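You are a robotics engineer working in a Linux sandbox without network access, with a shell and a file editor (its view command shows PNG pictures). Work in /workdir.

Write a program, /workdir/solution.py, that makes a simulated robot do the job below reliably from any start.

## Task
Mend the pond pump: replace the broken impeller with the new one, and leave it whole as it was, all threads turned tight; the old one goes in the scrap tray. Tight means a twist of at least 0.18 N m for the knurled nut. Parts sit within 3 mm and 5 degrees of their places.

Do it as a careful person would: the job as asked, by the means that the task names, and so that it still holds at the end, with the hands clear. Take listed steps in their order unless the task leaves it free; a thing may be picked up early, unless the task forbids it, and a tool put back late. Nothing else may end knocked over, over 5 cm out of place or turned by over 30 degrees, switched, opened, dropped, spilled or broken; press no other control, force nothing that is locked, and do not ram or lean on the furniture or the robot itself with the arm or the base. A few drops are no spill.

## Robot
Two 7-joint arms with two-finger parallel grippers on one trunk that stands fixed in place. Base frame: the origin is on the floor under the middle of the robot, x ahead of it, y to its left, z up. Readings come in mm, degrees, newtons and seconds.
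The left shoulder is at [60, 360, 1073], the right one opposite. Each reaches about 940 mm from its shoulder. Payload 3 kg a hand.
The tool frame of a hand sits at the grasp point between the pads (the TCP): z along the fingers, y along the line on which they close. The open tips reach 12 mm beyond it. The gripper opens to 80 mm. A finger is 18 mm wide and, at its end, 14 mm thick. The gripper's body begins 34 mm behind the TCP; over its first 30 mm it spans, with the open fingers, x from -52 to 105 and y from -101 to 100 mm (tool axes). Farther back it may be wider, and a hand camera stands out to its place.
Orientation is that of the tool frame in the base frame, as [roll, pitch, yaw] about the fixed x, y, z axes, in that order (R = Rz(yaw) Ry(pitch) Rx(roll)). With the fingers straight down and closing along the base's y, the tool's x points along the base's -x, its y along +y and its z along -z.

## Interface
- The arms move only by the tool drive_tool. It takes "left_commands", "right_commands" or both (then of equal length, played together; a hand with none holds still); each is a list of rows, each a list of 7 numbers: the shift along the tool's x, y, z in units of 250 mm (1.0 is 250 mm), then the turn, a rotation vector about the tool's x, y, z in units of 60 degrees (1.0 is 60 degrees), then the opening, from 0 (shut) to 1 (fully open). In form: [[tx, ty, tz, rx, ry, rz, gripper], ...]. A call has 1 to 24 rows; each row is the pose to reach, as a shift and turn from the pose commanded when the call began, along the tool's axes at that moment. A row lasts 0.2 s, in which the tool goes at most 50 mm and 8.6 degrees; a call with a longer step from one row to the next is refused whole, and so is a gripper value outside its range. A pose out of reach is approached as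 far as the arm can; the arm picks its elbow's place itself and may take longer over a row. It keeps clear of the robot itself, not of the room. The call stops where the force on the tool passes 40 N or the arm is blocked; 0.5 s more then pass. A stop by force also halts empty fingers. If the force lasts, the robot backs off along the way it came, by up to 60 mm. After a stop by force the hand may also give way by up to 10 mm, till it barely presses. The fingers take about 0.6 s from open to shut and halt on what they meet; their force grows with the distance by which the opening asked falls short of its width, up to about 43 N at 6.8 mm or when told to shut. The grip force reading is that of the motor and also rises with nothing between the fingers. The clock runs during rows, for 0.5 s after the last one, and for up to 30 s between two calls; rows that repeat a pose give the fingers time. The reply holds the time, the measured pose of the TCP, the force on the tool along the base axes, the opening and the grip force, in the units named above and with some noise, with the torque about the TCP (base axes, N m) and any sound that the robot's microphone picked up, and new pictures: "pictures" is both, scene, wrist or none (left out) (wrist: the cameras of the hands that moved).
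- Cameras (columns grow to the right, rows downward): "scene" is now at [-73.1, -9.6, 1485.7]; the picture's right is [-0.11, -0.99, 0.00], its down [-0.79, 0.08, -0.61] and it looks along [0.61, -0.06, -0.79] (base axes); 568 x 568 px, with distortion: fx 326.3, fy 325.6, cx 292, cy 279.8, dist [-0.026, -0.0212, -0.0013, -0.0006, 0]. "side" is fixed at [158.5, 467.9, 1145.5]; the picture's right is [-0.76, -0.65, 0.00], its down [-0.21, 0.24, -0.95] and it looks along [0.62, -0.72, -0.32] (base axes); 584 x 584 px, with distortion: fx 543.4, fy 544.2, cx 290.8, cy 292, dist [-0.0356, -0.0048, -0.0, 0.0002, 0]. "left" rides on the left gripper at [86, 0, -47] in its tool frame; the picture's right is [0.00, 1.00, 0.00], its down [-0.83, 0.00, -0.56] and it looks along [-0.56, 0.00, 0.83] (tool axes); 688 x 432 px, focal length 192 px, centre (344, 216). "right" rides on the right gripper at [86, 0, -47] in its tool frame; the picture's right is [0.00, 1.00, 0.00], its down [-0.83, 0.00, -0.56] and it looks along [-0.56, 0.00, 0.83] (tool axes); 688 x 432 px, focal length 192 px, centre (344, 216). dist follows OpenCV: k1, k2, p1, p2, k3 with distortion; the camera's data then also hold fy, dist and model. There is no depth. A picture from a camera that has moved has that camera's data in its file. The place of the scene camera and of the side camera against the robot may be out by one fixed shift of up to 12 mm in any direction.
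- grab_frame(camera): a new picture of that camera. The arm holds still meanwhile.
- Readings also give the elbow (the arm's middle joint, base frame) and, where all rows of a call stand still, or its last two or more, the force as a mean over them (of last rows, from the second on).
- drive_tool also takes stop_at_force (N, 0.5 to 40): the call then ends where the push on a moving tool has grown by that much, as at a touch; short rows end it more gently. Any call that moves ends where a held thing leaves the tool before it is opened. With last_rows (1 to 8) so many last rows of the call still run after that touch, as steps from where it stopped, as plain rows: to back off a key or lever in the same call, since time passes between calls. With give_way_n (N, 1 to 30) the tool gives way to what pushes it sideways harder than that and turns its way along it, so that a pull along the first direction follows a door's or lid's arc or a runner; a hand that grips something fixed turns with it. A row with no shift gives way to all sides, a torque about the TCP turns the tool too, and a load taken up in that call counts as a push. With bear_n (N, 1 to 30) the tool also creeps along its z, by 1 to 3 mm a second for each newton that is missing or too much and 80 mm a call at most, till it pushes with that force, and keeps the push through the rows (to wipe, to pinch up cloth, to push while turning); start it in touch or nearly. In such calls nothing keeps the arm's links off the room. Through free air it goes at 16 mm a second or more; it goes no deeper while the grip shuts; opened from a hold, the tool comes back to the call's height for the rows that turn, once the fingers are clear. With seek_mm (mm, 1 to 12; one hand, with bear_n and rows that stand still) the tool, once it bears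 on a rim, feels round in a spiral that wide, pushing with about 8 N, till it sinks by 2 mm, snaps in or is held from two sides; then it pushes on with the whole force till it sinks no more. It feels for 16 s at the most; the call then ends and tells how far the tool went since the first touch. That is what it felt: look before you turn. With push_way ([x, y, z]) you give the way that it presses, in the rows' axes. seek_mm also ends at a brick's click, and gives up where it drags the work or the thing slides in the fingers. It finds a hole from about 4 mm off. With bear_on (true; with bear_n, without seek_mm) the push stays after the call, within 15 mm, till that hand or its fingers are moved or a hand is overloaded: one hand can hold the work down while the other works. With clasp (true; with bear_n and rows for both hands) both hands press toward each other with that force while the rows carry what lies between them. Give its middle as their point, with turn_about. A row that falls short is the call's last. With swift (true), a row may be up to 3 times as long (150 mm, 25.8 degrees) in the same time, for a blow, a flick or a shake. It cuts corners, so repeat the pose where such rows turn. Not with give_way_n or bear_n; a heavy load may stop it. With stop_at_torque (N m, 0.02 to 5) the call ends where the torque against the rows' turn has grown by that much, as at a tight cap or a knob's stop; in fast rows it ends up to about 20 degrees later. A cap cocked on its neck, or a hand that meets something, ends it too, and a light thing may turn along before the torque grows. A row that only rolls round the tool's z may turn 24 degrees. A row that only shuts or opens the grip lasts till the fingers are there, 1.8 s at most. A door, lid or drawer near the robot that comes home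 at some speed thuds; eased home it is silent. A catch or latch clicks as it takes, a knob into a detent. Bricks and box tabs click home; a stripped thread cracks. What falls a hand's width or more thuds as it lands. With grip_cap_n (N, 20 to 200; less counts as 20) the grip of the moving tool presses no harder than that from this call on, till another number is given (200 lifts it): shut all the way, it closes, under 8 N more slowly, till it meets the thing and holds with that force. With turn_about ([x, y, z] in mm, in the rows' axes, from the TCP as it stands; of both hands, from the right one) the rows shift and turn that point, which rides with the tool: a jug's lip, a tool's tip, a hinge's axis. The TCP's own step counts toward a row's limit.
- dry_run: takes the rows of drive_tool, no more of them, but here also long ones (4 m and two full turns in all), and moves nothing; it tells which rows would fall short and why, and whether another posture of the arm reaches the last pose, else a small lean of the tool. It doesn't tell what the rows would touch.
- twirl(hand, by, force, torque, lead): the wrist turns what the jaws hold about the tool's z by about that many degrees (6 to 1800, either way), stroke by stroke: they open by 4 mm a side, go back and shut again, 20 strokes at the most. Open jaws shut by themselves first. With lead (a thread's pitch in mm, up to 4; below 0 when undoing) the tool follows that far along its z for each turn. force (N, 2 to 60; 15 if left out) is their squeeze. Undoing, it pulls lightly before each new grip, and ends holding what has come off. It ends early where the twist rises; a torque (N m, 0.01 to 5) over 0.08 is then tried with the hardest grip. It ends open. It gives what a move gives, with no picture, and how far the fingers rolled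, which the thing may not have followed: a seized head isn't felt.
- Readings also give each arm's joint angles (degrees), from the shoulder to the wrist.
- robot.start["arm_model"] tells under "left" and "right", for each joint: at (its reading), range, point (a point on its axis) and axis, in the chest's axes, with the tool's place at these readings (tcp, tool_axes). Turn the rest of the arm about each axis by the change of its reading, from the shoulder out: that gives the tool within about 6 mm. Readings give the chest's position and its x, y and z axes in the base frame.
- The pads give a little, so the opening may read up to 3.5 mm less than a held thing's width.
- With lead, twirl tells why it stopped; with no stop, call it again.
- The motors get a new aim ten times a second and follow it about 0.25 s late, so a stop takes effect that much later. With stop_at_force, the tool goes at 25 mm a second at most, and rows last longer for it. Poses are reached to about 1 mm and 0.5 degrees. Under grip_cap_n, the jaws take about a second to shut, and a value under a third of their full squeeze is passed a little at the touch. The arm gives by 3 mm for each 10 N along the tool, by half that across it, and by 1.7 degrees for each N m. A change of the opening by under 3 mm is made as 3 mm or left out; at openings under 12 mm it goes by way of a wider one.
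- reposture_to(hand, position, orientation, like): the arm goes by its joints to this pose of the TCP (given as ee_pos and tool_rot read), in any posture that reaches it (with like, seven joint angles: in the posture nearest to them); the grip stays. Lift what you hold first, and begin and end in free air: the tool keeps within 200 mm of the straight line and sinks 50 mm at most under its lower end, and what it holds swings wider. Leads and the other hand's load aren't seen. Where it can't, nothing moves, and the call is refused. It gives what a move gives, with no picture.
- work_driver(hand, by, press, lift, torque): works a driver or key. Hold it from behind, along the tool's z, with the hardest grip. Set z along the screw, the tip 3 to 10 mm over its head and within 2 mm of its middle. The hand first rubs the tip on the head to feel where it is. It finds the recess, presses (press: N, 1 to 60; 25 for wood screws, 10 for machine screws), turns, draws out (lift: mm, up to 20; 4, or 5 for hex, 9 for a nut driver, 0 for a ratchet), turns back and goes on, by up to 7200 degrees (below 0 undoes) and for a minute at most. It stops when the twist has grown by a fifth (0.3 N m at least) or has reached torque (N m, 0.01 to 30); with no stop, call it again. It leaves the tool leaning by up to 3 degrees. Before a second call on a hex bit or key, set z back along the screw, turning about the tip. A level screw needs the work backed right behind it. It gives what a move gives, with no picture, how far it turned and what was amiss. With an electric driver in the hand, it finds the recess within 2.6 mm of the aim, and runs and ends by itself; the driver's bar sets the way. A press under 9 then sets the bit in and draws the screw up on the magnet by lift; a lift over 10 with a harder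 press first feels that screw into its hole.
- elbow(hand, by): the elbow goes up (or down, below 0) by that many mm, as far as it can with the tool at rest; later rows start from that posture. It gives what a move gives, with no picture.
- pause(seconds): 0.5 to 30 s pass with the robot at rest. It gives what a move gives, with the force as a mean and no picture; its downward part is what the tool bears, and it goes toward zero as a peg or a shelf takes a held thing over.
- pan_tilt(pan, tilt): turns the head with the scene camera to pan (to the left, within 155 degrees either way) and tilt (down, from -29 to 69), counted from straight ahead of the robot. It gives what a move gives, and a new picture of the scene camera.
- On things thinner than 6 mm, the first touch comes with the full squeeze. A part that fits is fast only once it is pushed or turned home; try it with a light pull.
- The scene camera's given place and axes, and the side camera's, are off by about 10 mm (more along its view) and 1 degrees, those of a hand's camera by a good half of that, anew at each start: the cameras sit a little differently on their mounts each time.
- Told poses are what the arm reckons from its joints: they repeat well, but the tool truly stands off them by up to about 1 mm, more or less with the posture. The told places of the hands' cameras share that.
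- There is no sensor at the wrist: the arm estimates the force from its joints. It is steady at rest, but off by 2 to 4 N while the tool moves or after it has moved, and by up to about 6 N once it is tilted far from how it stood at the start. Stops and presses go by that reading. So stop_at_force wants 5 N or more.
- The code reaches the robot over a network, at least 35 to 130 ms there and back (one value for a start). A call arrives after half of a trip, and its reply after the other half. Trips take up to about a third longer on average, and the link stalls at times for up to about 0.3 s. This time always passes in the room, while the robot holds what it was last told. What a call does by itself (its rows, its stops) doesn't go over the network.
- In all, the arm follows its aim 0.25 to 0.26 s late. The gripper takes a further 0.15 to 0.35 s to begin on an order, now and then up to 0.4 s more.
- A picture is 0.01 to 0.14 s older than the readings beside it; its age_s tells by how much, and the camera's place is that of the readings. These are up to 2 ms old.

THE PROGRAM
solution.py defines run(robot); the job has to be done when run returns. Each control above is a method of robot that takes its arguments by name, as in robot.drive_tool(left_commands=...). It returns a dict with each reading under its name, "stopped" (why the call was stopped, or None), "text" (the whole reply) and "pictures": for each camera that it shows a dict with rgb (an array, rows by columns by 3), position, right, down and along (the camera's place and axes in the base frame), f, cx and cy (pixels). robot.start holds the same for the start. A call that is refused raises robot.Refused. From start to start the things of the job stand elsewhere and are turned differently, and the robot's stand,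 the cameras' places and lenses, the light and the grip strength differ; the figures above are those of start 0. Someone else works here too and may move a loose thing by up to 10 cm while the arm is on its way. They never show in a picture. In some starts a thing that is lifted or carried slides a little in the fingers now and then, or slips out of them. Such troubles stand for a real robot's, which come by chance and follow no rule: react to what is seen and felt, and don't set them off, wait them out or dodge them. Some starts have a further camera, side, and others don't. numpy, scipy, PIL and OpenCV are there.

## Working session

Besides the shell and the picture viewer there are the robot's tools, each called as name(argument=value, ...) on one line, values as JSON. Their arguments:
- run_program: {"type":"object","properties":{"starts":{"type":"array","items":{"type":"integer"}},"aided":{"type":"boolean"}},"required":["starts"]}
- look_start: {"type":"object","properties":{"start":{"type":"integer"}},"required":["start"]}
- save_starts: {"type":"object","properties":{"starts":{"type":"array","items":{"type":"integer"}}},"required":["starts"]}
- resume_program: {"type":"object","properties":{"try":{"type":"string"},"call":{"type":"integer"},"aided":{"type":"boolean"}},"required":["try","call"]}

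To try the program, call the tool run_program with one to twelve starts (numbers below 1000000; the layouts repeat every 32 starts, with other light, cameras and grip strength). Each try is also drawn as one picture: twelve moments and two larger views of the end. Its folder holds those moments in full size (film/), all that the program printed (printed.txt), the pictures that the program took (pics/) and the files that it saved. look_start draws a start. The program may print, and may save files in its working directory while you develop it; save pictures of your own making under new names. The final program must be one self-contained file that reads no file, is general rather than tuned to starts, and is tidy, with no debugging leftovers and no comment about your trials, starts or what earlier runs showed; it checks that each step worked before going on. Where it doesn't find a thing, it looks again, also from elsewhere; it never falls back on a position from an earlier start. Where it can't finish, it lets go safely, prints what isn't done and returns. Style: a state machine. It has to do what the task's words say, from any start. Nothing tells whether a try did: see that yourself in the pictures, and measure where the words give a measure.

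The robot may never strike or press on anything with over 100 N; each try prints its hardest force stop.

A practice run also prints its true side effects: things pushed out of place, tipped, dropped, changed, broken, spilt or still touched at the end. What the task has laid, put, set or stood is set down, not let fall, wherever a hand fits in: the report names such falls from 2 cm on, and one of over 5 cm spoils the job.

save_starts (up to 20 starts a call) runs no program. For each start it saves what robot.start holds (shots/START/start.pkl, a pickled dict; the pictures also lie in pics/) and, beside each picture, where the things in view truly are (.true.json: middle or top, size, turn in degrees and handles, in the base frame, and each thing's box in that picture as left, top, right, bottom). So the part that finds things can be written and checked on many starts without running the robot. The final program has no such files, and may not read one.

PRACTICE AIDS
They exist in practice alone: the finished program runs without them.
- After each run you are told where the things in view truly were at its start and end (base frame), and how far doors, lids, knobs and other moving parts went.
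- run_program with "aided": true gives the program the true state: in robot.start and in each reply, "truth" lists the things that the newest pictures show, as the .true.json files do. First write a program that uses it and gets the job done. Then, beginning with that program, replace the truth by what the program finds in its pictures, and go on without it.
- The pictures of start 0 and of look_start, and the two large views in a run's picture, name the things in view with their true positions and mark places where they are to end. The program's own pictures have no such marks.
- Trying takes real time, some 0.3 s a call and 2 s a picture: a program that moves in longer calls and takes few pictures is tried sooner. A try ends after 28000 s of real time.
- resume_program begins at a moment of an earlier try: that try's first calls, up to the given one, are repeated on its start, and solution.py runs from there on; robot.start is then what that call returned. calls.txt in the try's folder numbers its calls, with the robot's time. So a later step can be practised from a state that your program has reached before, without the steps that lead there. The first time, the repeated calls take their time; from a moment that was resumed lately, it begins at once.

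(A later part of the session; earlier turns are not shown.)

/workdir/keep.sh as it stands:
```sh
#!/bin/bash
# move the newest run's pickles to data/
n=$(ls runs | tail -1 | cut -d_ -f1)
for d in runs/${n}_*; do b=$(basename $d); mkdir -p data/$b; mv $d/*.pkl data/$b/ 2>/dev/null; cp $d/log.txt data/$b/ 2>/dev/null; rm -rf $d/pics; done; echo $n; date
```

View /workdir/runs/034_start3002/film.png

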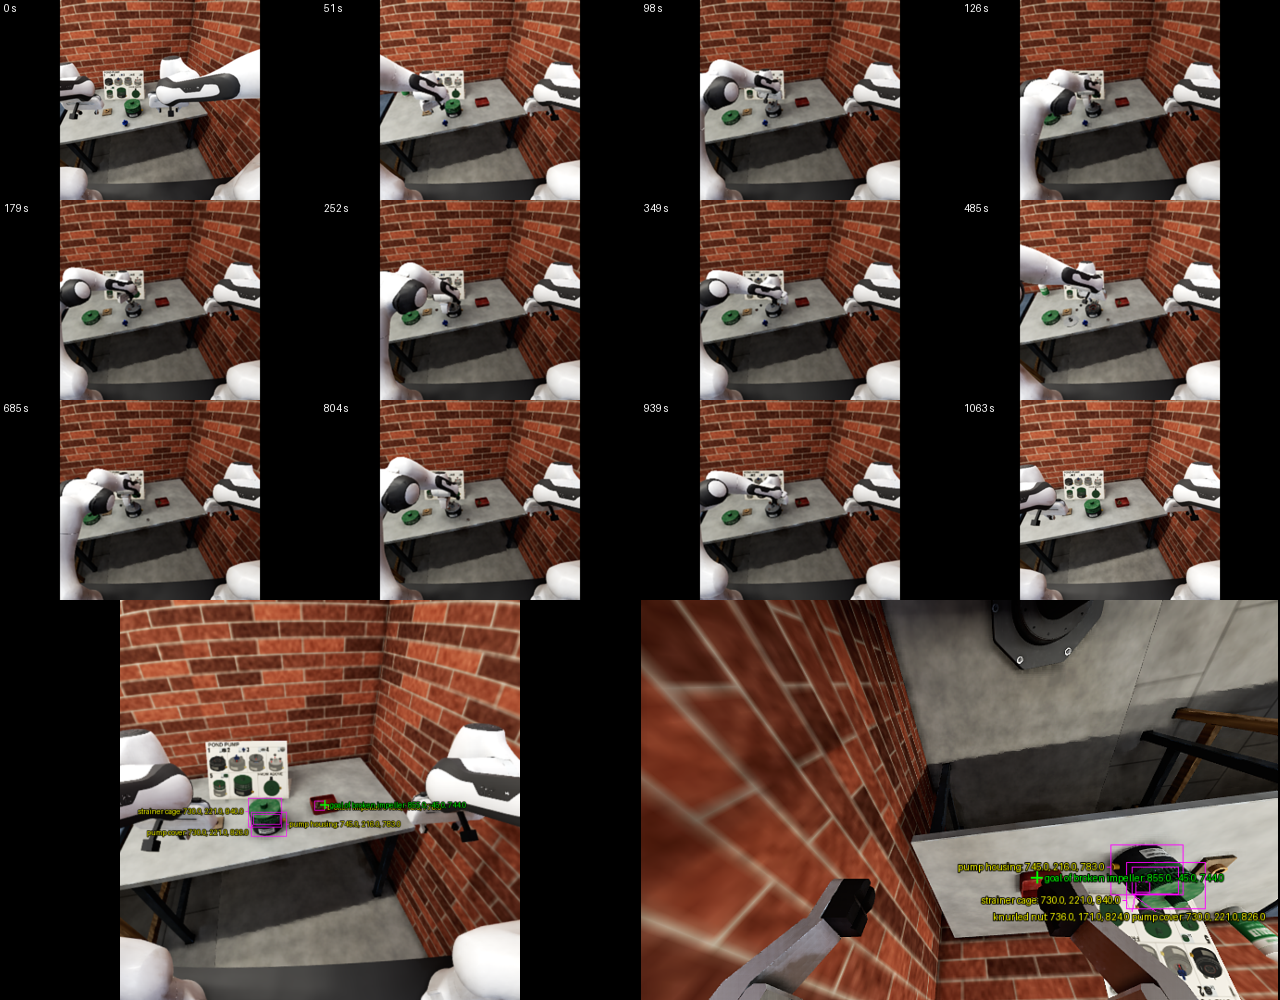

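View /workdir/runs/034_start3000/film.png

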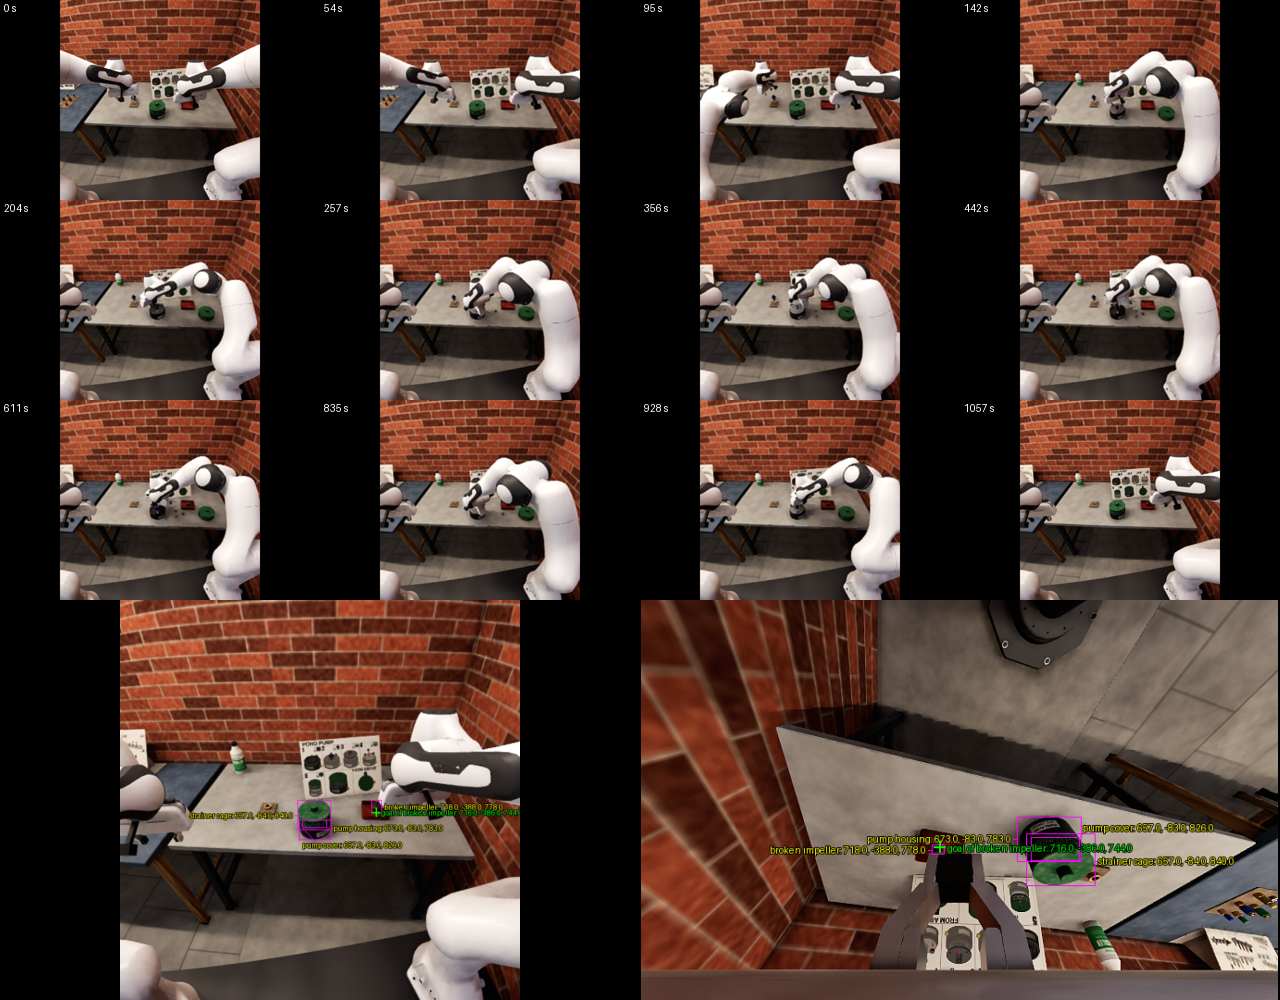

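```bash
cd /workdir && cp solution.py final_v6.py && cat src/d_dev.py && cat src/[a-d]_*.py > solution.py; df -h /workdir | tail -1
```

```text
# ================= development harness
import pickle, sys, traceback, time
np.set_printoptions(precision=1, suppress=True, linewidth=220)
LOG = open('log.txt', 'w')
def log(*a): print(*a, file=LOG, flush=True)
_print = print
def print(*a, **k):
    _print(*a, **k)
    if 'file' not in k: _print('!!', *a, file=LOG, flush=True)
class D: n = 0; seen = {}; truth = []; known = {}; calls = 0; job = None; cpu = time.process_time(); target = None
def _stack():
    names = []; f = sys._getframe(2)
    while f and f.f_code.co_name != 'run':
        if f.f_code.co_name not in ('play', 'go', 'call', '_call', 'wrapper', '<listcomp>', '<lambda>'): names.append(f.f_code.co_name)
        f = f.f_back
    return names[::-1]
def _state(j):
    idx = lambda x, l: None if x is None else l.index(x)
    return dict(parts=[{k: v for k, v in vars(q).items() if k not in ('shape', 'figure')} for q in j.parts],
                arms=[{k: v for k, v in vars(a).items() if k not in ('robot', 'reply')} for a in j.arms],
                job={k: v for k, v in vars(j).items() if k in ('tray', 'pump', 'home', 'bench', 'stud_turn', 'home_turn', 'bumps', 'held_foot')},
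                fitter=idx(j.fitter, j.arms), arm=idx(j.arm, j.arms), held=idx(j.held, j.parts), tight=[idx(n, j.parts) for n in j.tight])
_call0 = Arm.call
def _call(s, control, **k):
    D.calls += 1; cpu = time.process_time() - D.cpu
    try: out = _call0(s, control, **k)
    except Exception as e:
        log(D.calls, 'REFUSED', control, str(e)[:300], '.'.join(_stack()), k if control != 'drive_tool' else ''); raise
    r = s.reply; st = _stack()
    ex = [x[:130] for x in r['text'].split('\n') if not x.startswith(('left_', 'right_', 'time_s', 'chest', 'head pan', 'pictures')) and 'joints allow' not in x]
    if control == 'reposture_to': ex.append(f"q {s.reading('joint angles')}")
    if s.side == 'right' and s.reading('elbow')[1] < -400: ex.append(f"elbow {s.reading('elbow')}")
    if cpu > 2: ex.append(f'cpu {cpu:.1f}')
    log(D.calls, f"{r['time_s']:.0f}s", s.side[0], '.'.join(st), s.pose, 'F', s.reading('contact_force'), 'T', s.reading('wrist_torque')[2], 'g', s.gap, *ex)
    if s.side in (r.get('pictures') or {}):
        p = dict(r['pictures'][s.side]); p['png'] = cv2.imencode('.png', np.asarray(p.pop('rgb'))[..., ::-1])[1].tobytes()
        p.update(cam=s.side, tag='.'.join(st), truth=r.get('truth'), mount=s.mount, call=D.calls, read={k: v for k, v in r.items() if k not in ('pictures', 'truth', 'arm_model')},
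                 state=_state(D.job), target=D.target)
        D.n += 1; pickle.dump(p, open(f'v{D.n:03d}.pkl', 'wb'))
        D.truth = t = r.get('truth') or []
        new = [f"{x['name']} {[int(v) for v in x['centre']]} y{x['yaw']:.0f} t{x.get('tilt')}" for x in t if 'centre' in x and D.seen.get(str(x['centre']) + x['name']) != (x['yaw'], x.get('tilt'))]
        log('     pic', D.n, '; '.join(new))
        for x in t:
            if 'centre' in x: D.seen[str(x['centre']) + x['name']] = (x['yaw'], x.get('tilt'))
            D.known[x['name']] = x
    D.cpu = time.process_time()
    return out
Arm.call = _call
def _trace(cls, name, show=lambda s, a, out: out):
    f = getattr(cls, name)
    def wrapper(s, *a, **k):
        if a and isinstance(a[0], Part): D.target = D.job.parts.index(a[0])
        out = f(s, *a, **k); v = show(s, a, out)
        log('     =', name, getattr(a[0], 'name', '') if a else '', v if not isinstance(v, float) else round(v, 2)); return out
    setattr(cls, name, wrapper)
for _n in ('feel_top', 'free_spot', 'final_twist'): _trace(Job, _n)
for _n in ('sight', 'locate'): _trace(Job, _n, lambda s, a, o: f'{a[0].where} {a[0].stance}')
_trace(Job, 'examine', lambda s, a, o: f'{o} {a[0].where} {a[0].stance}')
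_trace(Job, 'plan_move', lambda s, a, o: f'cost {o.cost:.0f} grip {o.grip} leave {o.leave} stance {o.stance}')
_trace(Job, 'look_at_pump', lambda s, a, o: f'{s.pump} {s.stud_turn:.1f}')
_trace(Job, 'look_at_tray', lambda s, a, o: f'{s.tray}')
_trace(Job, 'plan_places', lambda s, a, o: f'bench {s.bench} tray {s.tray}')
_trace(Job, 'calibrate', lambda s, a, o: f'{np.round(s.arm.mount, 2).tolist()} {s.pump}')
for _n in ('find', 'hunt'): _trace(Figure, _n, lambda s, a, o: s.tint + ' ' + ' '.join(f'{c:.2f}{t}' for c, t in o[:3]))
def _checkpoint(name):
    f = getattr(Job, name)
    def wrapper(s):
        log('=====', name, 'after call', D.calls)
        if s.table is not None and not hasattr(D, 'table'): D.table = 1; pickle.dump(vars(s.table), open('table.pkl', 'wb'))
        pickle.dump(_state(s), open(f's{D.calls:04d}_{name}.pkl', 'wb'))
        return f(s)
    setattr(Job, name, wrapper)
for _s in list(State)[:-1]: _checkpoint(_s.name.lower())
def run(robot):
    D.job = Job(robot)
    try: D.job.run()
    except Exception: print(traceback.format_exc())
/dev/vda        252G  7.1G   75G   9% /
```

run_program(starts=[3000,3002,3011,3012,3013,3014,3015,3016,3017,3018,3019,3020])

```text
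start 3000: the program ran to its end; ended at 965 s after 481 calls; force stops 0; side effects: none; picture: runs/035_start3000/film.png
truly, at the start (base frame, mm): pump housing middle [673.0, -83.0, 783.0], turned -63.0 degrees; new impeller middle [905.0, 136.0, 774.0], turned -86.0 degrees; pump cover middle [657.0, -83.0, 826.0], turned -63.0 degrees; knurled nut middle [685.0, -41.0, 824.0], turned -63.0 degrees; knurled nut middle [606.0, -80.0, 824.0], turned -63.0 degrees; strainer cage middle [657.0, -83.0, 840.0], turned -63.0 degrees; scrap tray top [716.0, -386.0, 744.0], turned -102.0 degrees; parts board middle [825.0, 133.0, 753.0], turned -102.0 degrees; scrap tray middle [716.0, -386.0, 755.0], turned -102.0 degrees
truly, at the end (base frame, mm): pump housing middle [673.0, -82.0, 783.0], turned -62.0 degrees; new impeller middle [656.0, -83.0, 796.0], turned -86.0 degrees; pump cover middle [657.0, -82.0, 826.0], turned -62.0 degrees; knurled nut middle [683.0, -39.0, 824.0], turned -170.0 degrees; knurled nut middle [605.0, -81.0, 824.0], turned 160.0 degrees; strainer cage middle [656.0, -83.0, 840.0], turned -63.0 degrees; broken impeller middle [719.0, -387.0, 778.0], turned -63.0 degrees; scrap tray top [716.0, -386.0, 744.0], turned -102.0 degrees
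The pump is mended.

start 3002: the program ran to its end; ended at 1000 s after 489 calls; force stops 0; side effects: none; picture: runs/035_start3002/film.png
truly, at the start (base frame, mm): pump housing middle [746.0, 216.0, 783.0], turned -82.0 degrees; new impeller middle [579.0, 265.0, 774.0], turned 30.0 degrees; pump cover middle [730.0, 221.0, 826.0], turned -82.0 degrees; knurled nut middle [683.0, 240.0, 824.0], turned -82.0 degrees; strainer cage middle [730.0, 221.0, 840.0], turned -82.0 degrees; scrap tray top [855.0, -45.0, 744.0], turned -78.0 degrees; parts board middle [741.0, 473.0, 753.0], turned -78.0 degrees
truly, at the end (base frame, mm): pump housing middle [746.0, 217.0, 783.0], turned -83.0 degrees; new impeller middle [730.0, 223.0, 796.0], turned 30.0 degrees; pump cover middle [731.0, 223.0, 826.0], turned -83.0 degrees; knurled nut middle [683.0, 243.0, 824.0], turned -162.0 degrees; strainer cage middle [730.0, 223.0, 840.0], turned -83.0 degrees; broken impeller middle [858.0, -46.0, 778.0], turned -82.0 degrees; scrap tray top [855.0, -45.0, 744.0], turned -78.0 degrees
Trying to take the cover off: the pump cover slipped out of the fingers.
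The pump is mended.

start 3011: the program ran to its end; ended at 1226 s after 551 calls; force stops 0; side effects: none; picture: runs/035_start3011/film.png
truly, at the start (base frame, mm): pump housing middle [772.0, -50.0, 783.0], turned -60.0 degrees; new impeller middle [845.0, 108.0, 774.0], turned -157.0 degrees; pump cover middle [756.0, -52.0, 826.0], turned -60.0 degrees; knurled nut middle [781.0, -96.0, 824.0], turned -60.0 degrees; knurled nut middle [781.0, -8.0, 824.0], turned -60.0 degrees; knurled nut middle [705.0, -52.0, 824.0], turned -60.0 degrees; strainer cage middle [756.0, -52.0, 840.0], turned -60.0 degrees; scrap tray top [807.0, -290.0, 744.0], turned -100.0 degrees; parts board middle [900.0, 232.0, 753.0], turned -100.0 degrees; scrap tray middle [807.0, -290.0, 755.0], turned -100.0 degrees
truly, at the end (base frame, mm): pump housing middle [771.0, -50.0, 783.0], turned -60.0 degrees; new impeller middle [755.0, -51.0, 796.0], turned -158.0 degrees; pump cover middle [755.0, -51.0, 826.0], turned -61.0 degrees; knurled nut middle [780.0, -96.0, 824.0], turned -109.0 degrees; knurled nut middle [780.0, -7.0, 824.0], turned -143.0 degrees; knurled nut middle [704.0, -51.0, 824.0], turned -80.0 degrees; strainer cage middle [755.0, -51.0, 840.0], turned -61.0 degrees; broken impeller middle [811.0, -292.0, 778.0], turned -59.0 degrees; scrap tray top [807.0, -290.0, 744.0], turned -100.0 degrees
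Trying to undo the nuts: the knurled nut slipped out of the fingers.
Trying to turn the nuts tight: the knurled nut is not where it was.
Trying to turn the nuts tight: the knurled nut slipped out of the fingers.
The pump is mended.

start 3012: the program ran to its end; ended at 991 s after 480 calls; force stops 0; side effects: none; picture: runs/035_start3012/film.png
truly, at the start (base frame, mm): pump housing middle [777.0, 193.0, 783.0], turned -104.0 degrees; new impeller middle [659.0, 481.0, 774.0], turned 48.0 degrees; pump cover middle [764.0, 204.0, 826.0], turned -104.0 degrees; knurled nut middle [752.0, 154.0, 824.0], turned -104.0 degrees; knurled nut middle [728.0, 239.0, 824.0], turned -104.0 degrees; strainer cage middle [764.0, 204.0, 840.0], turned -104.0 degrees; scrap tray top [852.0, -64.0, 744.0], turned -83.0 degrees; scrap tray middle [852.0, -64.0, 755.0], turned -83.0 degrees; parts board middle [783.0, 461.0, 753.0], turned -83.0 degrees
truly, at the end (base frame, mm): pump housing middle [776.0, 195.0, 783.0], turned -105.0 degrees; new impeller middle [764.0, 206.0, 796.0], turned 47.0 degrees; pump cover middle [765.0, 205.0, 826.0], turned -105.0 degrees; knurled nut middle [751.0, 156.0, 824.0], turned 136.0 degrees; knurled nut middle [728.0, 241.0, 824.0], turned -154.0 degrees; strainer cage middle [764.0, 206.0, 840.0], turned -105.0 degrees; broken impeller middle [854.0, -67.0, 778.0], turned -104.0 degrees; scrap tray top [852.0, -64.0, 744.0], turned -83.0 degrees
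The pump is mended.

start 3013: the program ran to its end; ended at 949 s after 462 calls; force stops 0; side effects: none; picture: runs/035_start3013/film.png
truly, at the start (base frame, mm): pump housing middle [709.0, 351.0, 783.0], turned -139.0 degrees; new impeller middle [709.0, 635.0, 774.0], turned 97.0 degrees; pump cover middle [704.0, 367.0, 826.0], turned -139.0 degrees; knurled nut middle [666.0, 333.0, 824.0], turned -139.0 degrees; knurled nut middle [695.0, 417.0, 824.0], turned -139.0 degrees; strainer cage middle [704.0, 367.0, 840.0], turned -139.0 degrees; scrap tray top [804.0, 74.0, 744.0], turned -76.0 degrees
truly, at the end (base frame, mm): pump housing middle [708.0, 350.0, 783.0], turned -139.0 degrees; new impeller middle [704.0, 366.0, 796.0], turned 97.0 degrees; pump cover middle [703.0, 366.0, 826.0], turned -139.0 degrees; knurled nut middle [665.0, 333.0, 824.0], turned -159.0 degrees; knurled nut middle [752.0, 349.0, 824.0], turned 179.0 degrees; knurled nut middle [694.0, 416.0, 824.0], turned 117.0 degrees; strainer cage middle [704.0, 366.0, 840.0], turned -139.0 degrees; broken impeller middle [808.0, 71.0, 778.0], turned -139.0 degrees; scrap tray top [804.0, 74.0, 744.0], turned -76.0 degrees
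The pump is mended.

start 3014: the program ran to its end; ended at 1107 s after 537 calls; force stops 0; side effects: none; picture: runs/035_start3014/film.png
truly, at the start (base frame, mm): pump housing middle [756.0, -44.0, 783.0], turned -92.0 degrees; new impeller middle [580.0, 115.0, 774.0], turned -51.0 degrees; pump cover middle [742.0, -36.0, 826.0], turned -92.0 degrees; knurled nut middle [698.0, -9.0, 824.0], turned -92.0 degrees; strainer cage middle [742.0, -36.0, 840.0], turned -92.0 degrees; scrap tray top [725.0, -369.0, 744.0], turned -100.0 degrees; parts board middle [814.0, 154.0, 753.0], turned -100.0 degrees; scrap tray middle [725.0, -369.0, 755.0], turned -100.0 degrees
truly, at the end (base frame, mm): pump housing middle [754.0, -45.0, 783.0], turned -92.0 degrees; new impeller middle [740.0, -38.0, 796.0], turned -14.0 degrees; pump cover middle [740.0, -38.0, 826.0], turned -92.0 degrees; knurled nut middle [697.0, -11.0, 824.0], turned -166.0 degrees; strainer cage middle [740.0, -38.0, 840.0], turned -92.0 degrees; broken impeller middle [727.0, -370.0, 778.0], turned -92.0 degrees; scrap tray top [725.0, -369.0, 744.0], turned -100.0 degrees
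Trying to seat the new impeller: the new impeller is not where it was.
The pump is mended.

start 3015: the program ran to its end; ended at 1149 s after 525 calls; force stops 0; side effects: none; picture: runs/035_start3015/film.png
truly, at the start (base frame, mm): pump housing middle [774.0, -35.0, 783.0], turned -65.0 degrees; new impeller middle [759.0, 314.0, 774.0], turned 90.0 degrees; pump cover middle [757.0, -34.0, 826.0], turned -65.0 degrees; knurled nut middle [787.0, 7.0, 824.0], turned -65.0 degrees; knurled nut middle [707.0, -30.0, 824.0], turned -65.0 degrees; strainer cage middle [757.0, -34.0, 840.0], turned -65.0 degrees; scrap tray top [798.0, -246.0, 744.0], turned -94.0 degrees; scrap tray middle [798.0, -246.0, 755.0], turned -94.0 degrees; parts board middle [832.0, 283.0, 753.0], turned -94.0 degrees
truly, at the end (base frame, mm): pump housing middle [774.0, -35.0, 783.0], turned -66.0 degrees; new impeller middle [758.0, -34.0, 796.0], turned 78.0 degrees; pump cover middle [758.0, -34.0, 826.0], turned -66.0 degrees; knurled nut middle [787.0, 7.0, 824.0], turned -165.0 degrees; knurled nut middle [707.0, -30.0, 824.0], turned 135.0 degrees; strainer cage middle [757.0, -35.0, 840.0], turned -65.0 degrees; broken impeller middle [800.0, -246.0, 778.0], turned -64.0 degrees; scrap tray top [798.0, -246.0, 744.0], turned -94.0 degrees
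Trying to take the cover off: the pump cover slipped out of the fingers.
Trying to seat the new impeller: the new impeller is not where it was.
The pump is mended.

start 3016: the program ran to its end; ended at 1211 s after 565 calls; force stops 0; side effects: none; picture: runs/035_start3016/film.png
truly, at the start (base frame, mm): pump housing middle [753.0, -70.0, 783.0], turned -59.0 degrees; new impeller middle [694.0, 320.0, 774.0], turned -47.0 degrees; pump cover middle [737.0, -72.0, 826.0], turned -59.0 degrees; knurled nut middle [761.0, -27.0, 824.0], turned -59.0 degrees; knurled nut middle [686.0, -73.0, 824.0], turned -59.0 degrees; strainer cage middle [737.0, -72.0, 840.0], turned -59.0 degrees; scrap tray top [802.0, -303.0, 744.0], turned -96.0 degrees; scrap tray middle [802.0, -303.0, 755.0], turned -96.0 degrees; parts board middle [733.0, 239.0, 753.0], turned -105.0 degrees
truly, at the end (base frame, mm): pump housing middle [752.0, -70.0, 783.0], turned -58.0 degrees; new impeller middle [736.0, -72.0, 796.0], turned -47.0 degrees; pump cover middle [736.0, -72.0, 826.0], turned -58.0 degrees; knurled nut middle [760.0, -27.0, 824.0], turned -149.0 degrees; knurled nut middle [685.0, -74.0, 824.0], turned 125.0 degrees; strainer cage middle [736.0, -72.0, 840.0], turned -117.0 degrees; broken impeller middle [806.0, -305.0, 778.0], turned -59.0 degrees; scrap tray top [802.0, -303.0, 744.0], turned -96.0 degrees
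Trying to press the cage on: the strainer cage slipped out of the fingers.
The pump is mended.

start 3017: the program ran to its end; ended at 1114 s after 545 calls; force stops 0; side effects: none; picture: runs/035_start3017/film.png
truly, at the start (base frame, mm): pump housing middle [782.0, 120.0, 783.0], turned -98.0 degrees; new impeller middle [882.0, 368.0, 774.0], turned -44.0 degrees; pump cover middle [768.0, 129.0, 826.0], turned -98.0 degrees; knurled nut middle [761.0, 79.0, 824.0], turned -98.0 degrees; knurled nut middle [815.0, 148.0, 824.0], turned -98.0 degrees; knurled nut middle [728.0, 160.0, 824.0], turned -98.0 degrees; strainer cage middle [768.0, 129.0, 840.0], turned -98.0 degrees; scrap tray top [818.0, -118.0, 744.0], turned -89.0 degrees; scrap tray middle [818.0, -118.0, 755.0], turned -89.0 degrees; parts board middle [804.0, 412.0, 753.0], turned -89.0 degrees
truly, at the end (base frame, mm): pump housing middle [782.0, 120.0, 783.0], turned -98.0 degrees; new impeller middle [768.0, 130.0, 796.0], turned -42.0 degrees; pump cover middle [768.0, 129.0, 826.0], turned -98.0 degrees; knurled nut middle [815.0, 149.0, 824.0], turned -139.0 degrees; knurled nut middle [728.0, 160.0, 824.0], turned -161.0 degrees; strainer cage middle [768.0, 129.0, 840.0], turned -97.0 degrees; broken impeller middle [822.0, -119.0, 778.0], turned -99.0 degrees; scrap tray top [818.0, -118.0, 744.0], turned -89.0 degrees
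The pump is mended.

start 3018: the program ran to its end; ended at 1114 s after 497 calls; force stops 0; side effects: none; picture: runs/035_start3018/film.png
truly, at the start (base frame, mm): pump housing middle [697.0, 31.0, 783.0], turned -98.0 degrees; new impeller middle [735.0, 272.0, 774.0], turned -94.0 degrees; pump cover middle [684.0, 40.0, 826.0], turned -98.0 degrees; knurled nut middle [677.0, -10.0, 824.0], turned -98.0 degrees; knurled nut middle [644.0, 72.0, 824.0], turned -98.0 degrees; strainer cage middle [684.0, 40.0, 840.0], turned -98.0 degrees; scrap tray top [759.0, -237.0, 744.0], turned -90.0 degrees; scrap tray middle [759.0, -237.0, 755.0], turned -90.0 degrees; parts board middle [704.0, 209.0, 753.0], turned -89.0 degrees
truly, at the end (base frame, mm): pump housing middle [698.0, 31.0, 783.0], turned -98.0 degrees; new impeller middle [684.0, 40.0, 796.0], turned -94.0 degrees; pump cover middle [684.0, 39.0, 826.0], turned -98.0 degrees; knurled nut middle [644.0, 71.0, 824.0], turned 14.0 degrees; strainer cage middle [684.0, 40.0, 840.0], turned -105.0 degrees; broken impeller middle [761.0, -234.0, 778.0], turned -98.0 degrees; scrap tray top [759.0, -237.0, 744.0], turned -90.0 degrees
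Trying to undo the nuts: the knurled nut slipped out of the fingers.
The pump is mended.

start 3019: the program ran to its end; ended at 940 s after 486 calls; force stops 0; side effects: none; picture: runs/035_start3019/film.png
truly, at the start (base frame, mm): pump housing middle [741.0, 152.0, 783.0], turned -97.0 degrees; new impeller middle [643.0, 499.0, 774.0], turned 49.0 degrees; pump cover middle [727.0, 161.0, 826.0], turned -97.0 degrees; knurled nut middle [686.0, 191.0, 824.0], turned -97.0 degrees; strainer cage middle [727.0, 161.0, 840.0], turned -97.0 degrees; scrap tray top [778.0, -61.0, 744.0], turned -87.0 degrees; scrap tray middle [778.0, -61.0, 755.0], turned -87.0 degrees; parts board middle [751.0, 468.0, 753.0], turned -87.0 degrees
truly, at the end (base frame, mm): pump housing middle [740.0, 152.0, 783.0], turned -98.0 degrees; new impeller middle [726.0, 161.0, 796.0], turned 49.0 degrees; pump cover middle [726.0, 162.0, 826.0], turned -98.0 degrees; knurled nut middle [719.0, 111.0, 824.0], turned 166.0 degrees; knurled nut middle [686.0, 193.0, 824.0], turned 164.0 degrees; strainer cage middle [726.0, 161.0, 840.0], turned -98.0 degrees; broken impeller middle [782.0, -61.0, 778.0], turned -97.0 degrees; scrap tray top [778.0, -61.0, 744.0], turned -87.0 degrees
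The pump is mended.

start 3020: the program ran to its end; ended at 1109 s after 518 calls; force stops 0; side effects: none; picture: runs/035_start3020/film.png
truly, at the start (base frame, mm): pump housing middle [753.0, -103.0, 783.0], turned -104.0 degrees; new impeller middle [556.0, -71.0, 774.0], turned 60.0 degrees; pump cover middle [741.0, -93.0, 826.0], turned -104.0 degrees; knurled nut middle [704.0, -58.0, 824.0], turned -104.0 degrees; strainer cage middle [741.0, -93.0, 840.0], turned -104.0 degrees; scrap tray top [712.0, -401.0, 744.0], turned -100.0 degrees; scrap tray middle [712.0, -401.0, 755.0], turned -100.0 degrees; parts board middle [801.0, 121.0, 753.0], turned -100.0 degrees
truly, at the end (base frame, mm): pump housing middle [755.0, -104.0, 783.0], turned -104.0 degrees; new impeller middle [742.0, -94.0, 796.0], turned 61.0 degrees; pump cover middle [742.0, -94.0, 826.0], turned -104.0 degrees; knurled nut middle [705.0, -58.0, 824.0], turned 62.0 degrees; strainer cage middle [742.0, -94.0, 840.0], turned -103.0 degrees; broken impeller middle [715.0, -403.0, 778.0], turned -105.0 degrees; scrap tray top [712.0, -401.0, 744.0], turned -100.0 degrees
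Trying to take the cover off: the pump cover slipped out of the fingers.
Trying to turn the nuts tight: the knurled nut slipped out of the fingers.
The pump is mended.
```

```bash
cd /workdir && ./keep.sh; cat lg.sh; for d in data/035_*; do echo "== $d"; awk '/= sight/{n++; name=$3" "$4} /reach_round.creep/{if(n>1) printf "%s x%d @%s; ", name, n, $1; n=0} END{print ""}' $d/log.txt; done
```

```text
035
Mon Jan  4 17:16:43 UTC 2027
#!/bin/bash
# lg.sh dir pattern before after max
grep -m${5:-1} -B${3:-5} -A${4:-2} -- "$2" data/$1/log.txt | sed 's/  */ /g; s/stops so far: [0-9]*, the hardest at [0-9]* N//; s/ in row [0-9]* ([a-z]* hand)//; s/: the force on the tool changed.*/ touch/; s/\[ /[/g; s/ \]/]/g; s/\. / /g; s/\._play//g; s/\._lift//g' | cut -c1-${W:-230}
== data/035_start3000

== data/035_start3002
pump cover x2 @239; 
== data/035_start3011

== data/035_start3012

== data/035_start3013

== data/035_start3014

== data/035_start3015

== data/035_start3016

== data/035_start3017

== data/035_start3018

== data/035_start3019

== data/035_start3020
pump cover x2 @236; 
```

```bash
cd /workdir && grep -n "===== new_in" -A60 data/035_start3000/log.txt | cut -c1-230
```

```text
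286:===== new_in after call 185
287-186 416s r new_in.install.set_aside.use.rest.travel [ 596.  -164.7  990.4   19.7    0.1] F [ 0.  -0.4 -0.8] T 0.05 g 79.4
288-187 418s r new_in.install.set_aside.use.rest.unwind [ 379.1 -343.4 1059.7    3.2    0. ] F [ 0.9 -0.2 -0.1] T 0.02 g 79.4 q [  3.  -41.8   0.1 158.2  -0.1  63.6  -0.1]
289-188 420s l new_in.install.set_aside.use.unwind [595.8 164.6 989.9 -20.2   0.1] F [-0.1 -0.5  2.3] T 0.04 g 80.0 q [ 18.1   9.    1.9 119.6  -0.2  51.5   0. ]
290-189 423s l new_in.install.set_aside.use.calibrate.look_round.look.travel [691.9 -33.7 971.8 -31.8  -0. ] F [-0.7 -1.5  2.4] T 0.06 g 80.0
291-     pic 27 
292-     = find  dark 0.88[654.9 -79.9 737.6   0.    0. ] 0.88[654.9 -80.  737.5   0.    0. ] 0.81[655.1 -81.1 735.7   0.    0. ]
293-190 426s l new_in.install.set_aside.use.calibrate.look_round.look.travel [ 620.6 -129.7  970.9  -40.8   -0.1] F [-0.8  0.3  0.8] T 0.06 g 80.0
294-     pic 28 
295-     = find  dark 0.93[655.6 -79.8 738.9   0.    0. ] 0.93[655.6 -79.8 738.8   0.    0. ] 0.71[647.6 -79.  748.7   0.    0. ]
296-191 429s l new_in.install.set_aside.use.calibrate.look_round.look.travel [656.7 -82.3 922.2  38.4  -0.3] F [-0.1 -1.6  2. ] T 0.09 g 80.0
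297-     pic 29 
298-192 431s l new_in.install.set_aside.use.calibrate.look_round.look.travel [656.3 -82.3 922.  -81.6   0.2] F [0.2 0.1 2.4] T 0.02 g 80.0
299-     pic 30 
300-193 433s l new_in.install.set_aside.use.calibrate.look_round.look.travel [ 656.2  -82.4  921.9 -201.4    0.1] F [ 0.8 -0.8  0.2] T -0.06 g 80.0
301-     pic 31 
302-     = find  dark 0.91[653.7 -83.3 737.7   0.    0. ] 0.91[653.7 -83.3 737.6   0.    0. ] 0.66[648.1 -87.6 744.4   0.    0. ]
303-     = find  dark 0.84[657.7 -81.1 738.4   0.    0. ] 0.84[657.7 -81.1 738.3   0.    0. ] 0.73[656.9 -74.6 745.2   0.    0. ]
304-     = find  dark 0.89[656.9 -86.  737.7   0.    0. ] 0.89[656.9 -86.  737.8   0.    0. ] 0.68[663.5 -88.5 744.4   0.    0. ]
305-     = calibrate  [-0.02, -0.82, -0.21, -1.01, -0.52, -0.36] [656.1 -83.5]
306-     = plan_move new impeller cost 85 grip [904.9 138.1 804.  -15.  -36. ] leave [690.  76. 804. -15. -36.] stance [690.  76. 740.   0.   0.]
307-194 440s l new_in.install.set_aside.pick.reach_round.look.travel [656.  -81.8 922.  -14.7  -0.1] F [ 0.4 -0.8  2.2] T -0.06 g 33.8 cpu 3.9
308-195 442s l new_in.install.set_aside.pick.reach_round.look.travel [880.1 145.6 841.6 -15.3 -35.9] F [0.2 0.1 2.8] T 0.34 g 33.8
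309-     pic 32 
310-     = find  blue 0.61[904.4 135.8 740.    0.    0. ] 0.46[907.9 134.6 740.    0.    0. ]
311-     = sight new impeller table [904.4 135.8 740.    0.    0. ]
312-     = plan_move new impeller cost 73 grip [904.4 135.8 804.  -15.  -36. ] leave [690.  76. 804. -15. -36.] stance [690.  76. 740.   0.   0.]
313-196 444s l new_in.install.set_aside.pick.reach_round [886.9 140.9 830.2 -14.9 -36.1] F [1.4 0.5 2.3] T 0.25 g 33.8
314-197 446s l new_in.install.set_aside.pick.reach_round.creep [904.3 136.  804.9 -15.  -36.1] F [0.1 0.9 1.7] T 0.28 g 33.8
315-198 447s l new_in.install.set_aside.pick.shut_on.jaws [904.4 136.2 804.7 -15.  -36.1] F [0.4 1.  1.8] T 0.29 g 13.3
316-199 450s l new_in.install.set_aside.put.bring_over.travel [690.5  75.6 822.7 -15.  -36.1] F [-1.3 -0.5  1.4] T 0.27 g 13.3
317-200 454s l new_in.install.set_aside.put.feel_down.rise [691.   75.6 804.7 -15.  -36.1] F [-0.4  0.2  3.5] T 0.43 g 13.3 stopped in row 12 (left hand): the force on the tool changed by as much as was asked; the commanded pose n
318-201 455s l new_in.install.set_aside.put.let_go.jaws [691.   75.5 804.7 -15.  -36.1] F [-0.4 -0.1  3.4] T 0.44 g 34.1
319-202 456s l new_in.install.set_aside.put.let_go [671.9  80.9 830.9 -15.  -36.1] F [ 0.4 -0.5  1.7] T 0.22 g 34.1
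320-203 459s l new_in.install.set_aside.examine.scan.look_round.look.travel [689.8  76.4 872.9  50.8  -0.3] F [ 0.3 -0.7  1. ] T 0.03 g 80.0
321-     pic 33 
322-204 461s l new_in.install.set_aside.examine.scan.look_round.look.travel [690.4  75.7 872.7 -69.2  -0. ] F [ 0.9 -0.8  1.8] T 0.0 g 80.0
323-     pic 34 
324-205 464s l new_in.install.set_aside.examine.scan.look_round.look.travel [ 690.5   76.3  873.1 -189.3    0.4] F [-0.4  0.1  0.8] T -0.01 g 80.0
325-     pic 35 
326-     = find  blue 0.67[690.3  75.2 740.    0.    0. ] 0.49[672.9  70.6 784.2  24.8 125. ] 0.45[673.5  75.4 784.2  45.9 125. ]
327-     = find  blue 0.77[691.   76.2 740.    0.    0. ] 0.46[699.4  90.9 784.2 285.5 125. ] 0.44[678.4  95.2 784.2 304.5 125. ]
328-     = find  blue 0.65[691.6  75.3 740.    0.    0. ] 0.40[710.3  74.6 784.2 189.8 125. ] 0.38[700.3  58.4 784.2 162.6 125. ]
329-     = hunt  blue 0.81[691.1  75.6 738.7   0.    0. ] 0.81[691.1  75.6 738.7   0.    0. ] 0.81[691.1  75.6 738.7   0.    0. ]
330-     = examine new impeller True table [691.1  75.6 740.    0.    0. ]
331-206 477s l new_in.install.measure_pump.look_at_pump.use.rest.travel [594.9 165.  989.7 -19.9  -0.2] F [ 0.4 -0.5  0.3] T -0.01 g 80.0 cpu 9.4
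332-207 479s l new_in.install.measure_pump.look_at_pump.use.rest.unwind [ 379.7  343.3 1060.1   -3.    -0. ] F [ 2.  -1.6  2. ] T 0.05 g 80.0 q [  3.  -41.7   0.  158.1   0.   63.5   0. ]
333-208 481s r new_in.install.measure_pump.look_at_pump.use.unwind [ 595.8 -165.   989.4   20.     0.2] F [-1.2 -2.3  0.4] T 0.11 g 79.4 q [ 18.7   9.    1.3 119.6  -0.3  51.5   0.2]
334-209 484s r new_in.install.measure_pump.look_at_pump.look_round.look.travel [656.1 -83.2 886.  -50.1  -0.1] F [ 0.3 -2.4  0.9] T 0.03 g 79.4
335-     pic 36 
336-210 486s r new_in.install.measure_pump.look_at_pump.look_round.look.travel [656.2 -83.7 885.7  69.9   0. ] F [-0.7 -1.   1.9] T 0.12 g 79.4
337-     pic 37 
338-211 489s r new_in.install.measure_pump.look_at_pump.look_round.look.travel [655.9 -83.6 885.3 189.8   0.2] F [ 0.9 -3.4  0.3] T 0.16 g 79.4
339-     pic 38 
340-     = find  dark 0.93[655.1 -82.3 740.    0.    0. ]
341-     = look_at_pump  [655.5 -82.2] 57.4
342-     = plan_move new impeller cost 46 grip [691.1  75.6 804.  150.    0. ] leave [655.5 -82.2 826.  150.    0. ] stance [655.5 -82.2 762.    0.    0. ]
343-212 491s r new_in.install.pick.reach_round.look.travel [691.2  75.3 850.1 149.8   0.2] F [ 0.1 -1.2 -0.2] T 0.06 g 33.8
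344-     pic 39 
345-     = find  blue 0.61[690.5  77.  740.    0.    0. ]
346-     = sight new impeller table [690.5  77.  740.    0.    0. ]
```

```bash
cd /workdir && sed -n 183,250p runs/034_start3000/calls.txt | tr '\n' ';'; ls runs/034_start3000/film; cat mkres.py | head -50; cat vis.py | head -60
```

```text
183 433.3 s drive_tool;184 436.0 s drive_tool;185 437.5 s drive_tool;186 439.4 s drive_tool;187 440.6 s drive_tool;188 442.0 s drive_tool;189 443.0 s drive_tool;190 446.6 s drive_tool;191 448.1 s drive_tool;192 449.1 s drive_tool;193 452.3 s drive_tool;194 453.4 s drive_tool;195 454.6 s drive_tool;196 456.2 s drive_tool;197 459.5 s drive_tool;198 461.7 s reposture_to;199 464.7 s reposture_to;200 466.9 s drive_tool;201 469.9 s drive_tool;202 473.3 s drive_tool;203 475.7 s drive_tool;204 479.2 s drive_tool;205 481.6 s drive_tool;206 485.1 s drive_tool;207 487.5 s drive_tool;208 490.8 s drive_tool;209 493.2 s drive_tool;210 495.5 s drive_tool;211 496.7 s drive_tool;212 500.2 s drive_tool;213 502.6 s drive_tool;214 506.1 s drive_tool;215 508.5 s drive_tool;216 511.8 s drive_tool;217 514.2 s drive_tool;218 517.5 s drive_tool;219 519.9 s drive_tool;220 523.3 s drive_tool;221 525.7 s drive_tool;222 527.1 s drive_tool;223 528.3 s drive_tool;224 531.9 s drive_tool;225 534.2 s drive_tool;226 537.6 s drive_tool;227 540.0 s drive_tool;228 541.5 s drive_tool;229 543.4 s drive_tool;230 544.8 s drive_tool;231 548.6 s drive_tool;232 551.6 s drive_tool;233 552.8 s drive_tool;234 554.0 s drive_tool;235 557.0 s drive_tool;236 559.3 s drive_tool;237 561.6 s drive_tool;238 574.1 s drive_tool;239 576.3 s reposture_to;240 578.5 s reposture_to;241 581.3 s drive_tool;242 583.6 s drive_tool;243 585.9 s drive_tool;244 588.7 s drive_tool;245 590.1 s drive_tool;246 592.1 s drive_tool;247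 593.3 s drive_tool;248 596.1 s drive_tool;249 597.2 s drive_tool;250 602.6 s drive_tool;00_0s.png
01_54s.png
02_95s.png
03_142s.png
04_204s.png
05_257s.png
06_356s.png
07_442s.png
08_611s.png
09_835s.png
10_928s.png
11_1057s.png
"""build a dev solution that resumes from a stored picture's state: mkres.py dir pic STATE [last state] [extra code]"""
import sys,pickle,base64,zlib,glob,numpy as np
d,n,state=sys.argv[1],int(sys.argv[2]),sys.argv[3]; stop=sys.argv[4]; extra=sys.argv[5] if len(sys.argv)>5 else 'pass'
st=pickle.load(open(f'data/{d}/v{n:03d}.pkl','rb'))['state']; tb=pickle.load(open(f'data/{d}/table.pkl','rb'))
blob=base64.b64encode(zlib.compress(pickle.dumps((st,{k:v.astype(np.float16) for k,v in tb.items()})))).decode()
src=''.join(open(f).read() for f in sorted(glob.glob('src/[a-d]_*.py')))
src=src.replace("state, setbacks = State.SURVEY, 0",f"state, setbacks = State.{state}, 0").replace("while state is not State.DONE and",f"while state is not State.{stop} and")
src+=f'''
def run(robot):
    import base64,zlib
    st,tb=pickle.loads(zlib.decompress(base64.b64decode("{blob}")))
    j=D.job=Job(robot)
    for q,v in zip(j.parts,st['parts']): vars(q).update(v)
    for a,v in zip(j.arms,st['arms']): vars(a).update(v)
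    vars(j).update(st['job']); j.table=TableMap.__new__(TableMap); vars(j.table).update({{k:v.astype(float) for k,v in tb.items()}})
    j.fitter,j.arm=j.arms[st['fitter']],j.arms[st['arm']]; j.tight=[j.parts[k] for k in st['tight']]
    try:
        exec({extra!r},globals(),dict(j=j)); j.run()
    except Exception: print(traceback.format_exc())
'''
open('solution.py','w').write(src)
from dev import *
import time,os
exec(open('src/a_motion.py').read()); exec(open('src/b_vision.py').read())
def draw(p,v,items,sc=3,half=None):
    im=cv2.resize((255*(p['rgb']/255.)**0.7).astype(np.uint8),None,fx=sc,fy=sc,interpolation=cv2.INTER_CUBIC); A=[]
    for f,s in items:
        px,n,seen=f.outline(v,s); A.append(px)
        for q in px[seen]: cv2.circle(im,tuple(np.round((q+.5)*sc-.5).astype(int).tolist()),1,(255,255,0),-1)
    if half==0: return im
    A=np.concatenate(A); c=(A.max(0)+A.min(0))/2*sc; h=int((half or np.ptp(A,axis=0).max()/2+10)*sc)
    return cv2.resize(cv2.getRectSubPix(im,(2*h,2*h),tuple(c.tolist())),(300,300),interpolation=cv2.INTER_AREA)
```

```bash
cd /workdir && cat hs.py | head -40; cat ht.py; cat dev.py | head -60
```

```text
"""collect stored searches into data/hunts.pkl"""
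import pickle,glob,os,re,numpy as np
H=[]
for d in sorted(glob.glob('data/0*_start*')):
    if d<'data/020' or not os.path.exists(d+'/log.txt'): continue
    group=[]; last=''
    for l in open(d+'/log.txt'):
        if re.match(r'\d+ \d+s',l): last=l
        m=re.match(r' +pic (\d+)',l)
        if m and '.scan.look_round' in last: group.append(int(m.group(1)))
        if '= hunt' in l and group: H.append((d,group,l.split()[2])); group=[]
pickle.dump(H,open('data/hunts.pkl','wb')); print(len(H))
import sys
from vis import *
exec(open('src/c_job.py').read())
np.set_printoptions(precision=1)
class R: start=pickle.load(open('shots/0/start.pkl','rb'))
def setup(d,g):
    P=[load(f'{d}/v{n:03d}.pkl') for n in g]; st=P[0]['state']; j=Job(R)
    for q,v in zip(j.parts,st['parts']): vars(q).update(v)
    vars(j).update(st['job']); j.table=TableMap.__new__(TableMap); vars(j.table).update(pickle.load(open(d+'/table.pkl','rb')))
    V=[View(p,p['mount']) for p in P]
    for v in V: j.table.add(v)
    j.use=lambda a:None; j.arm=j.arms[P[0]['cam']=='right']; j.look_round=lambda *a:V
    return j,P,V
def MANUAL(d,g):
    if 'start127' in d and 47<g[0]<104: return [dict(name='knurled nut',centre=[772.5,-261,751],tilt=47)]
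    if 'start127' in d and g[0]==105: return [dict(name='knurled nut',centre=[610,-275,751],tilt=47)]
    return []
def case(d,g,tint):
    j,P,V=setup(d,g); part=[q for q in j.parts if q.where=='lost' and q.figure.tint==tint][0]
    xy=np.array(P[0]['read'][P[0]['cam']+'_ee_pos'][:2]); close=len(g)==3
    T=[t for p in P for t in p['truth'] or MANUAL(d,g) if t['name']==part.name and all(norm(np.array(t['centre'][:2])-q.xy)>8 for q in j.parts if q.where!='lost' and q.name==part.name)]
    T=[t for t in T if norm(np.array(t['centre'][:2])-xy)<(150 if close else 180)]
    T=min(T,key=lambda t:norm(np.array(t['centre'][:2])-xy),default=None)
    if T and close and norm(np.array(T['centre'][:2])-xy)>45: xy=np.array(T['centre'][:2])+5
    t0=time.time(); F=j.scan(part,xy,800,60 if close else 180,()); t0=time.time()-t0
    mid=lambda s:s[:3]+part.shape.height/2*axis_of(s)
    tl=lambda s:np.degrees(np.arccos(axis_of(s)[2]))
    txt=f"{d[5:]} {g[0]}x{len(g)} {tint[:5]} {t0:.0f}s "
    if not F: return txt+('NONE BAD' if T else 'none')
    c,s=F[0]; txt+=f"{c:.2f} {mid(s)} t{tl(s):.0f}"
    other=[c for c,o in F if norm(mid(o)-mid(s))>25]
    if T:
        e=norm(mid(s)-T['centre']); bad=e>(4 if close else 15) or close and (abs(tl(s)-T['tilt'])>8 or c<0.5)
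        txt+=f" | err {e:.1f} t{T['tilt']} next {max(other,default=0):.2f}"+(f" BAD {T['centre']}" if bad else '')
    else: txt+=' | no truth'
    return txt
def case1(h):
    try: return case(*h)
    except Exception as e: return f'{h} ERR {e!r}'
if __name__=='__main__':
    from multiprocessing import Pool
    cv2.setNumThreads(1)
    H=[h for h in pickle.load(open('data/hunts.pkl','rb')) if eval(sys.argv[1],dict(d=h[0],g=h[1],t=h[2]))]
    with Pool(2) as pool:
        for r in pool.imap(case1,H,1): print(' '.join(r.split()),flush=True)
import pickle,glob,cv2,numpy as np
from scipy.spatial.transform import Rotation as Rot
np.set_printoptions(precision=2, suppress=True, linewidth=200)
def load(f):
    p=pickle.load(open(f,'rb')); p['rgb']=cv2.imdecode(np.frombuffer(p.pop('png'),np.uint8),1)[...,::-1].copy(); p['file']=f
    return p
def loadall(pat): return [load(f) for f in sorted(glob.glob(pat))]
def tool(p):
    r=p['read'];h=p['cam']
    return np.array(r[h+'_ee_pos']),Rot.from_euler('xyz',r[h+'_tool_rot'],degrees=True).as_matrix()
def grid(ims,cols,out='pics/m.png',sc=1,labels=None):
    ims=[np.dstack([i]*3) if i.ndim==2 else i for i in ims]
    ims=[cv2.resize(np.ascontiguousarray(i),None,fx=sc,fy=sc,interpolation=cv2.INTER_CUBIC if sc>1 else cv2.INTER_AREA) for i in ims]
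    if labels:
        for i,l in zip(ims,labels): cv2.putText(i,str(l),(3,14),0,0.45,(255,255,0),1)
    H=max(i.shape[0] for i in ims);W=max(i.shape[1] for i in ims);rows=(len(ims)+cols-1)//cols
    g=np.zeros((rows*H,cols*W,3),np.uint8)
    for k,i in enumerate(ims): g[k//cols*H:k//cols*H+i.shape[0],k%cols*W:k%cols*W+i.shape[1]]=i
    cv2.imwrite(out,g[...,::-1])
def tr(p,name): return [t for t in p['truth'] if t['name']==name]
```

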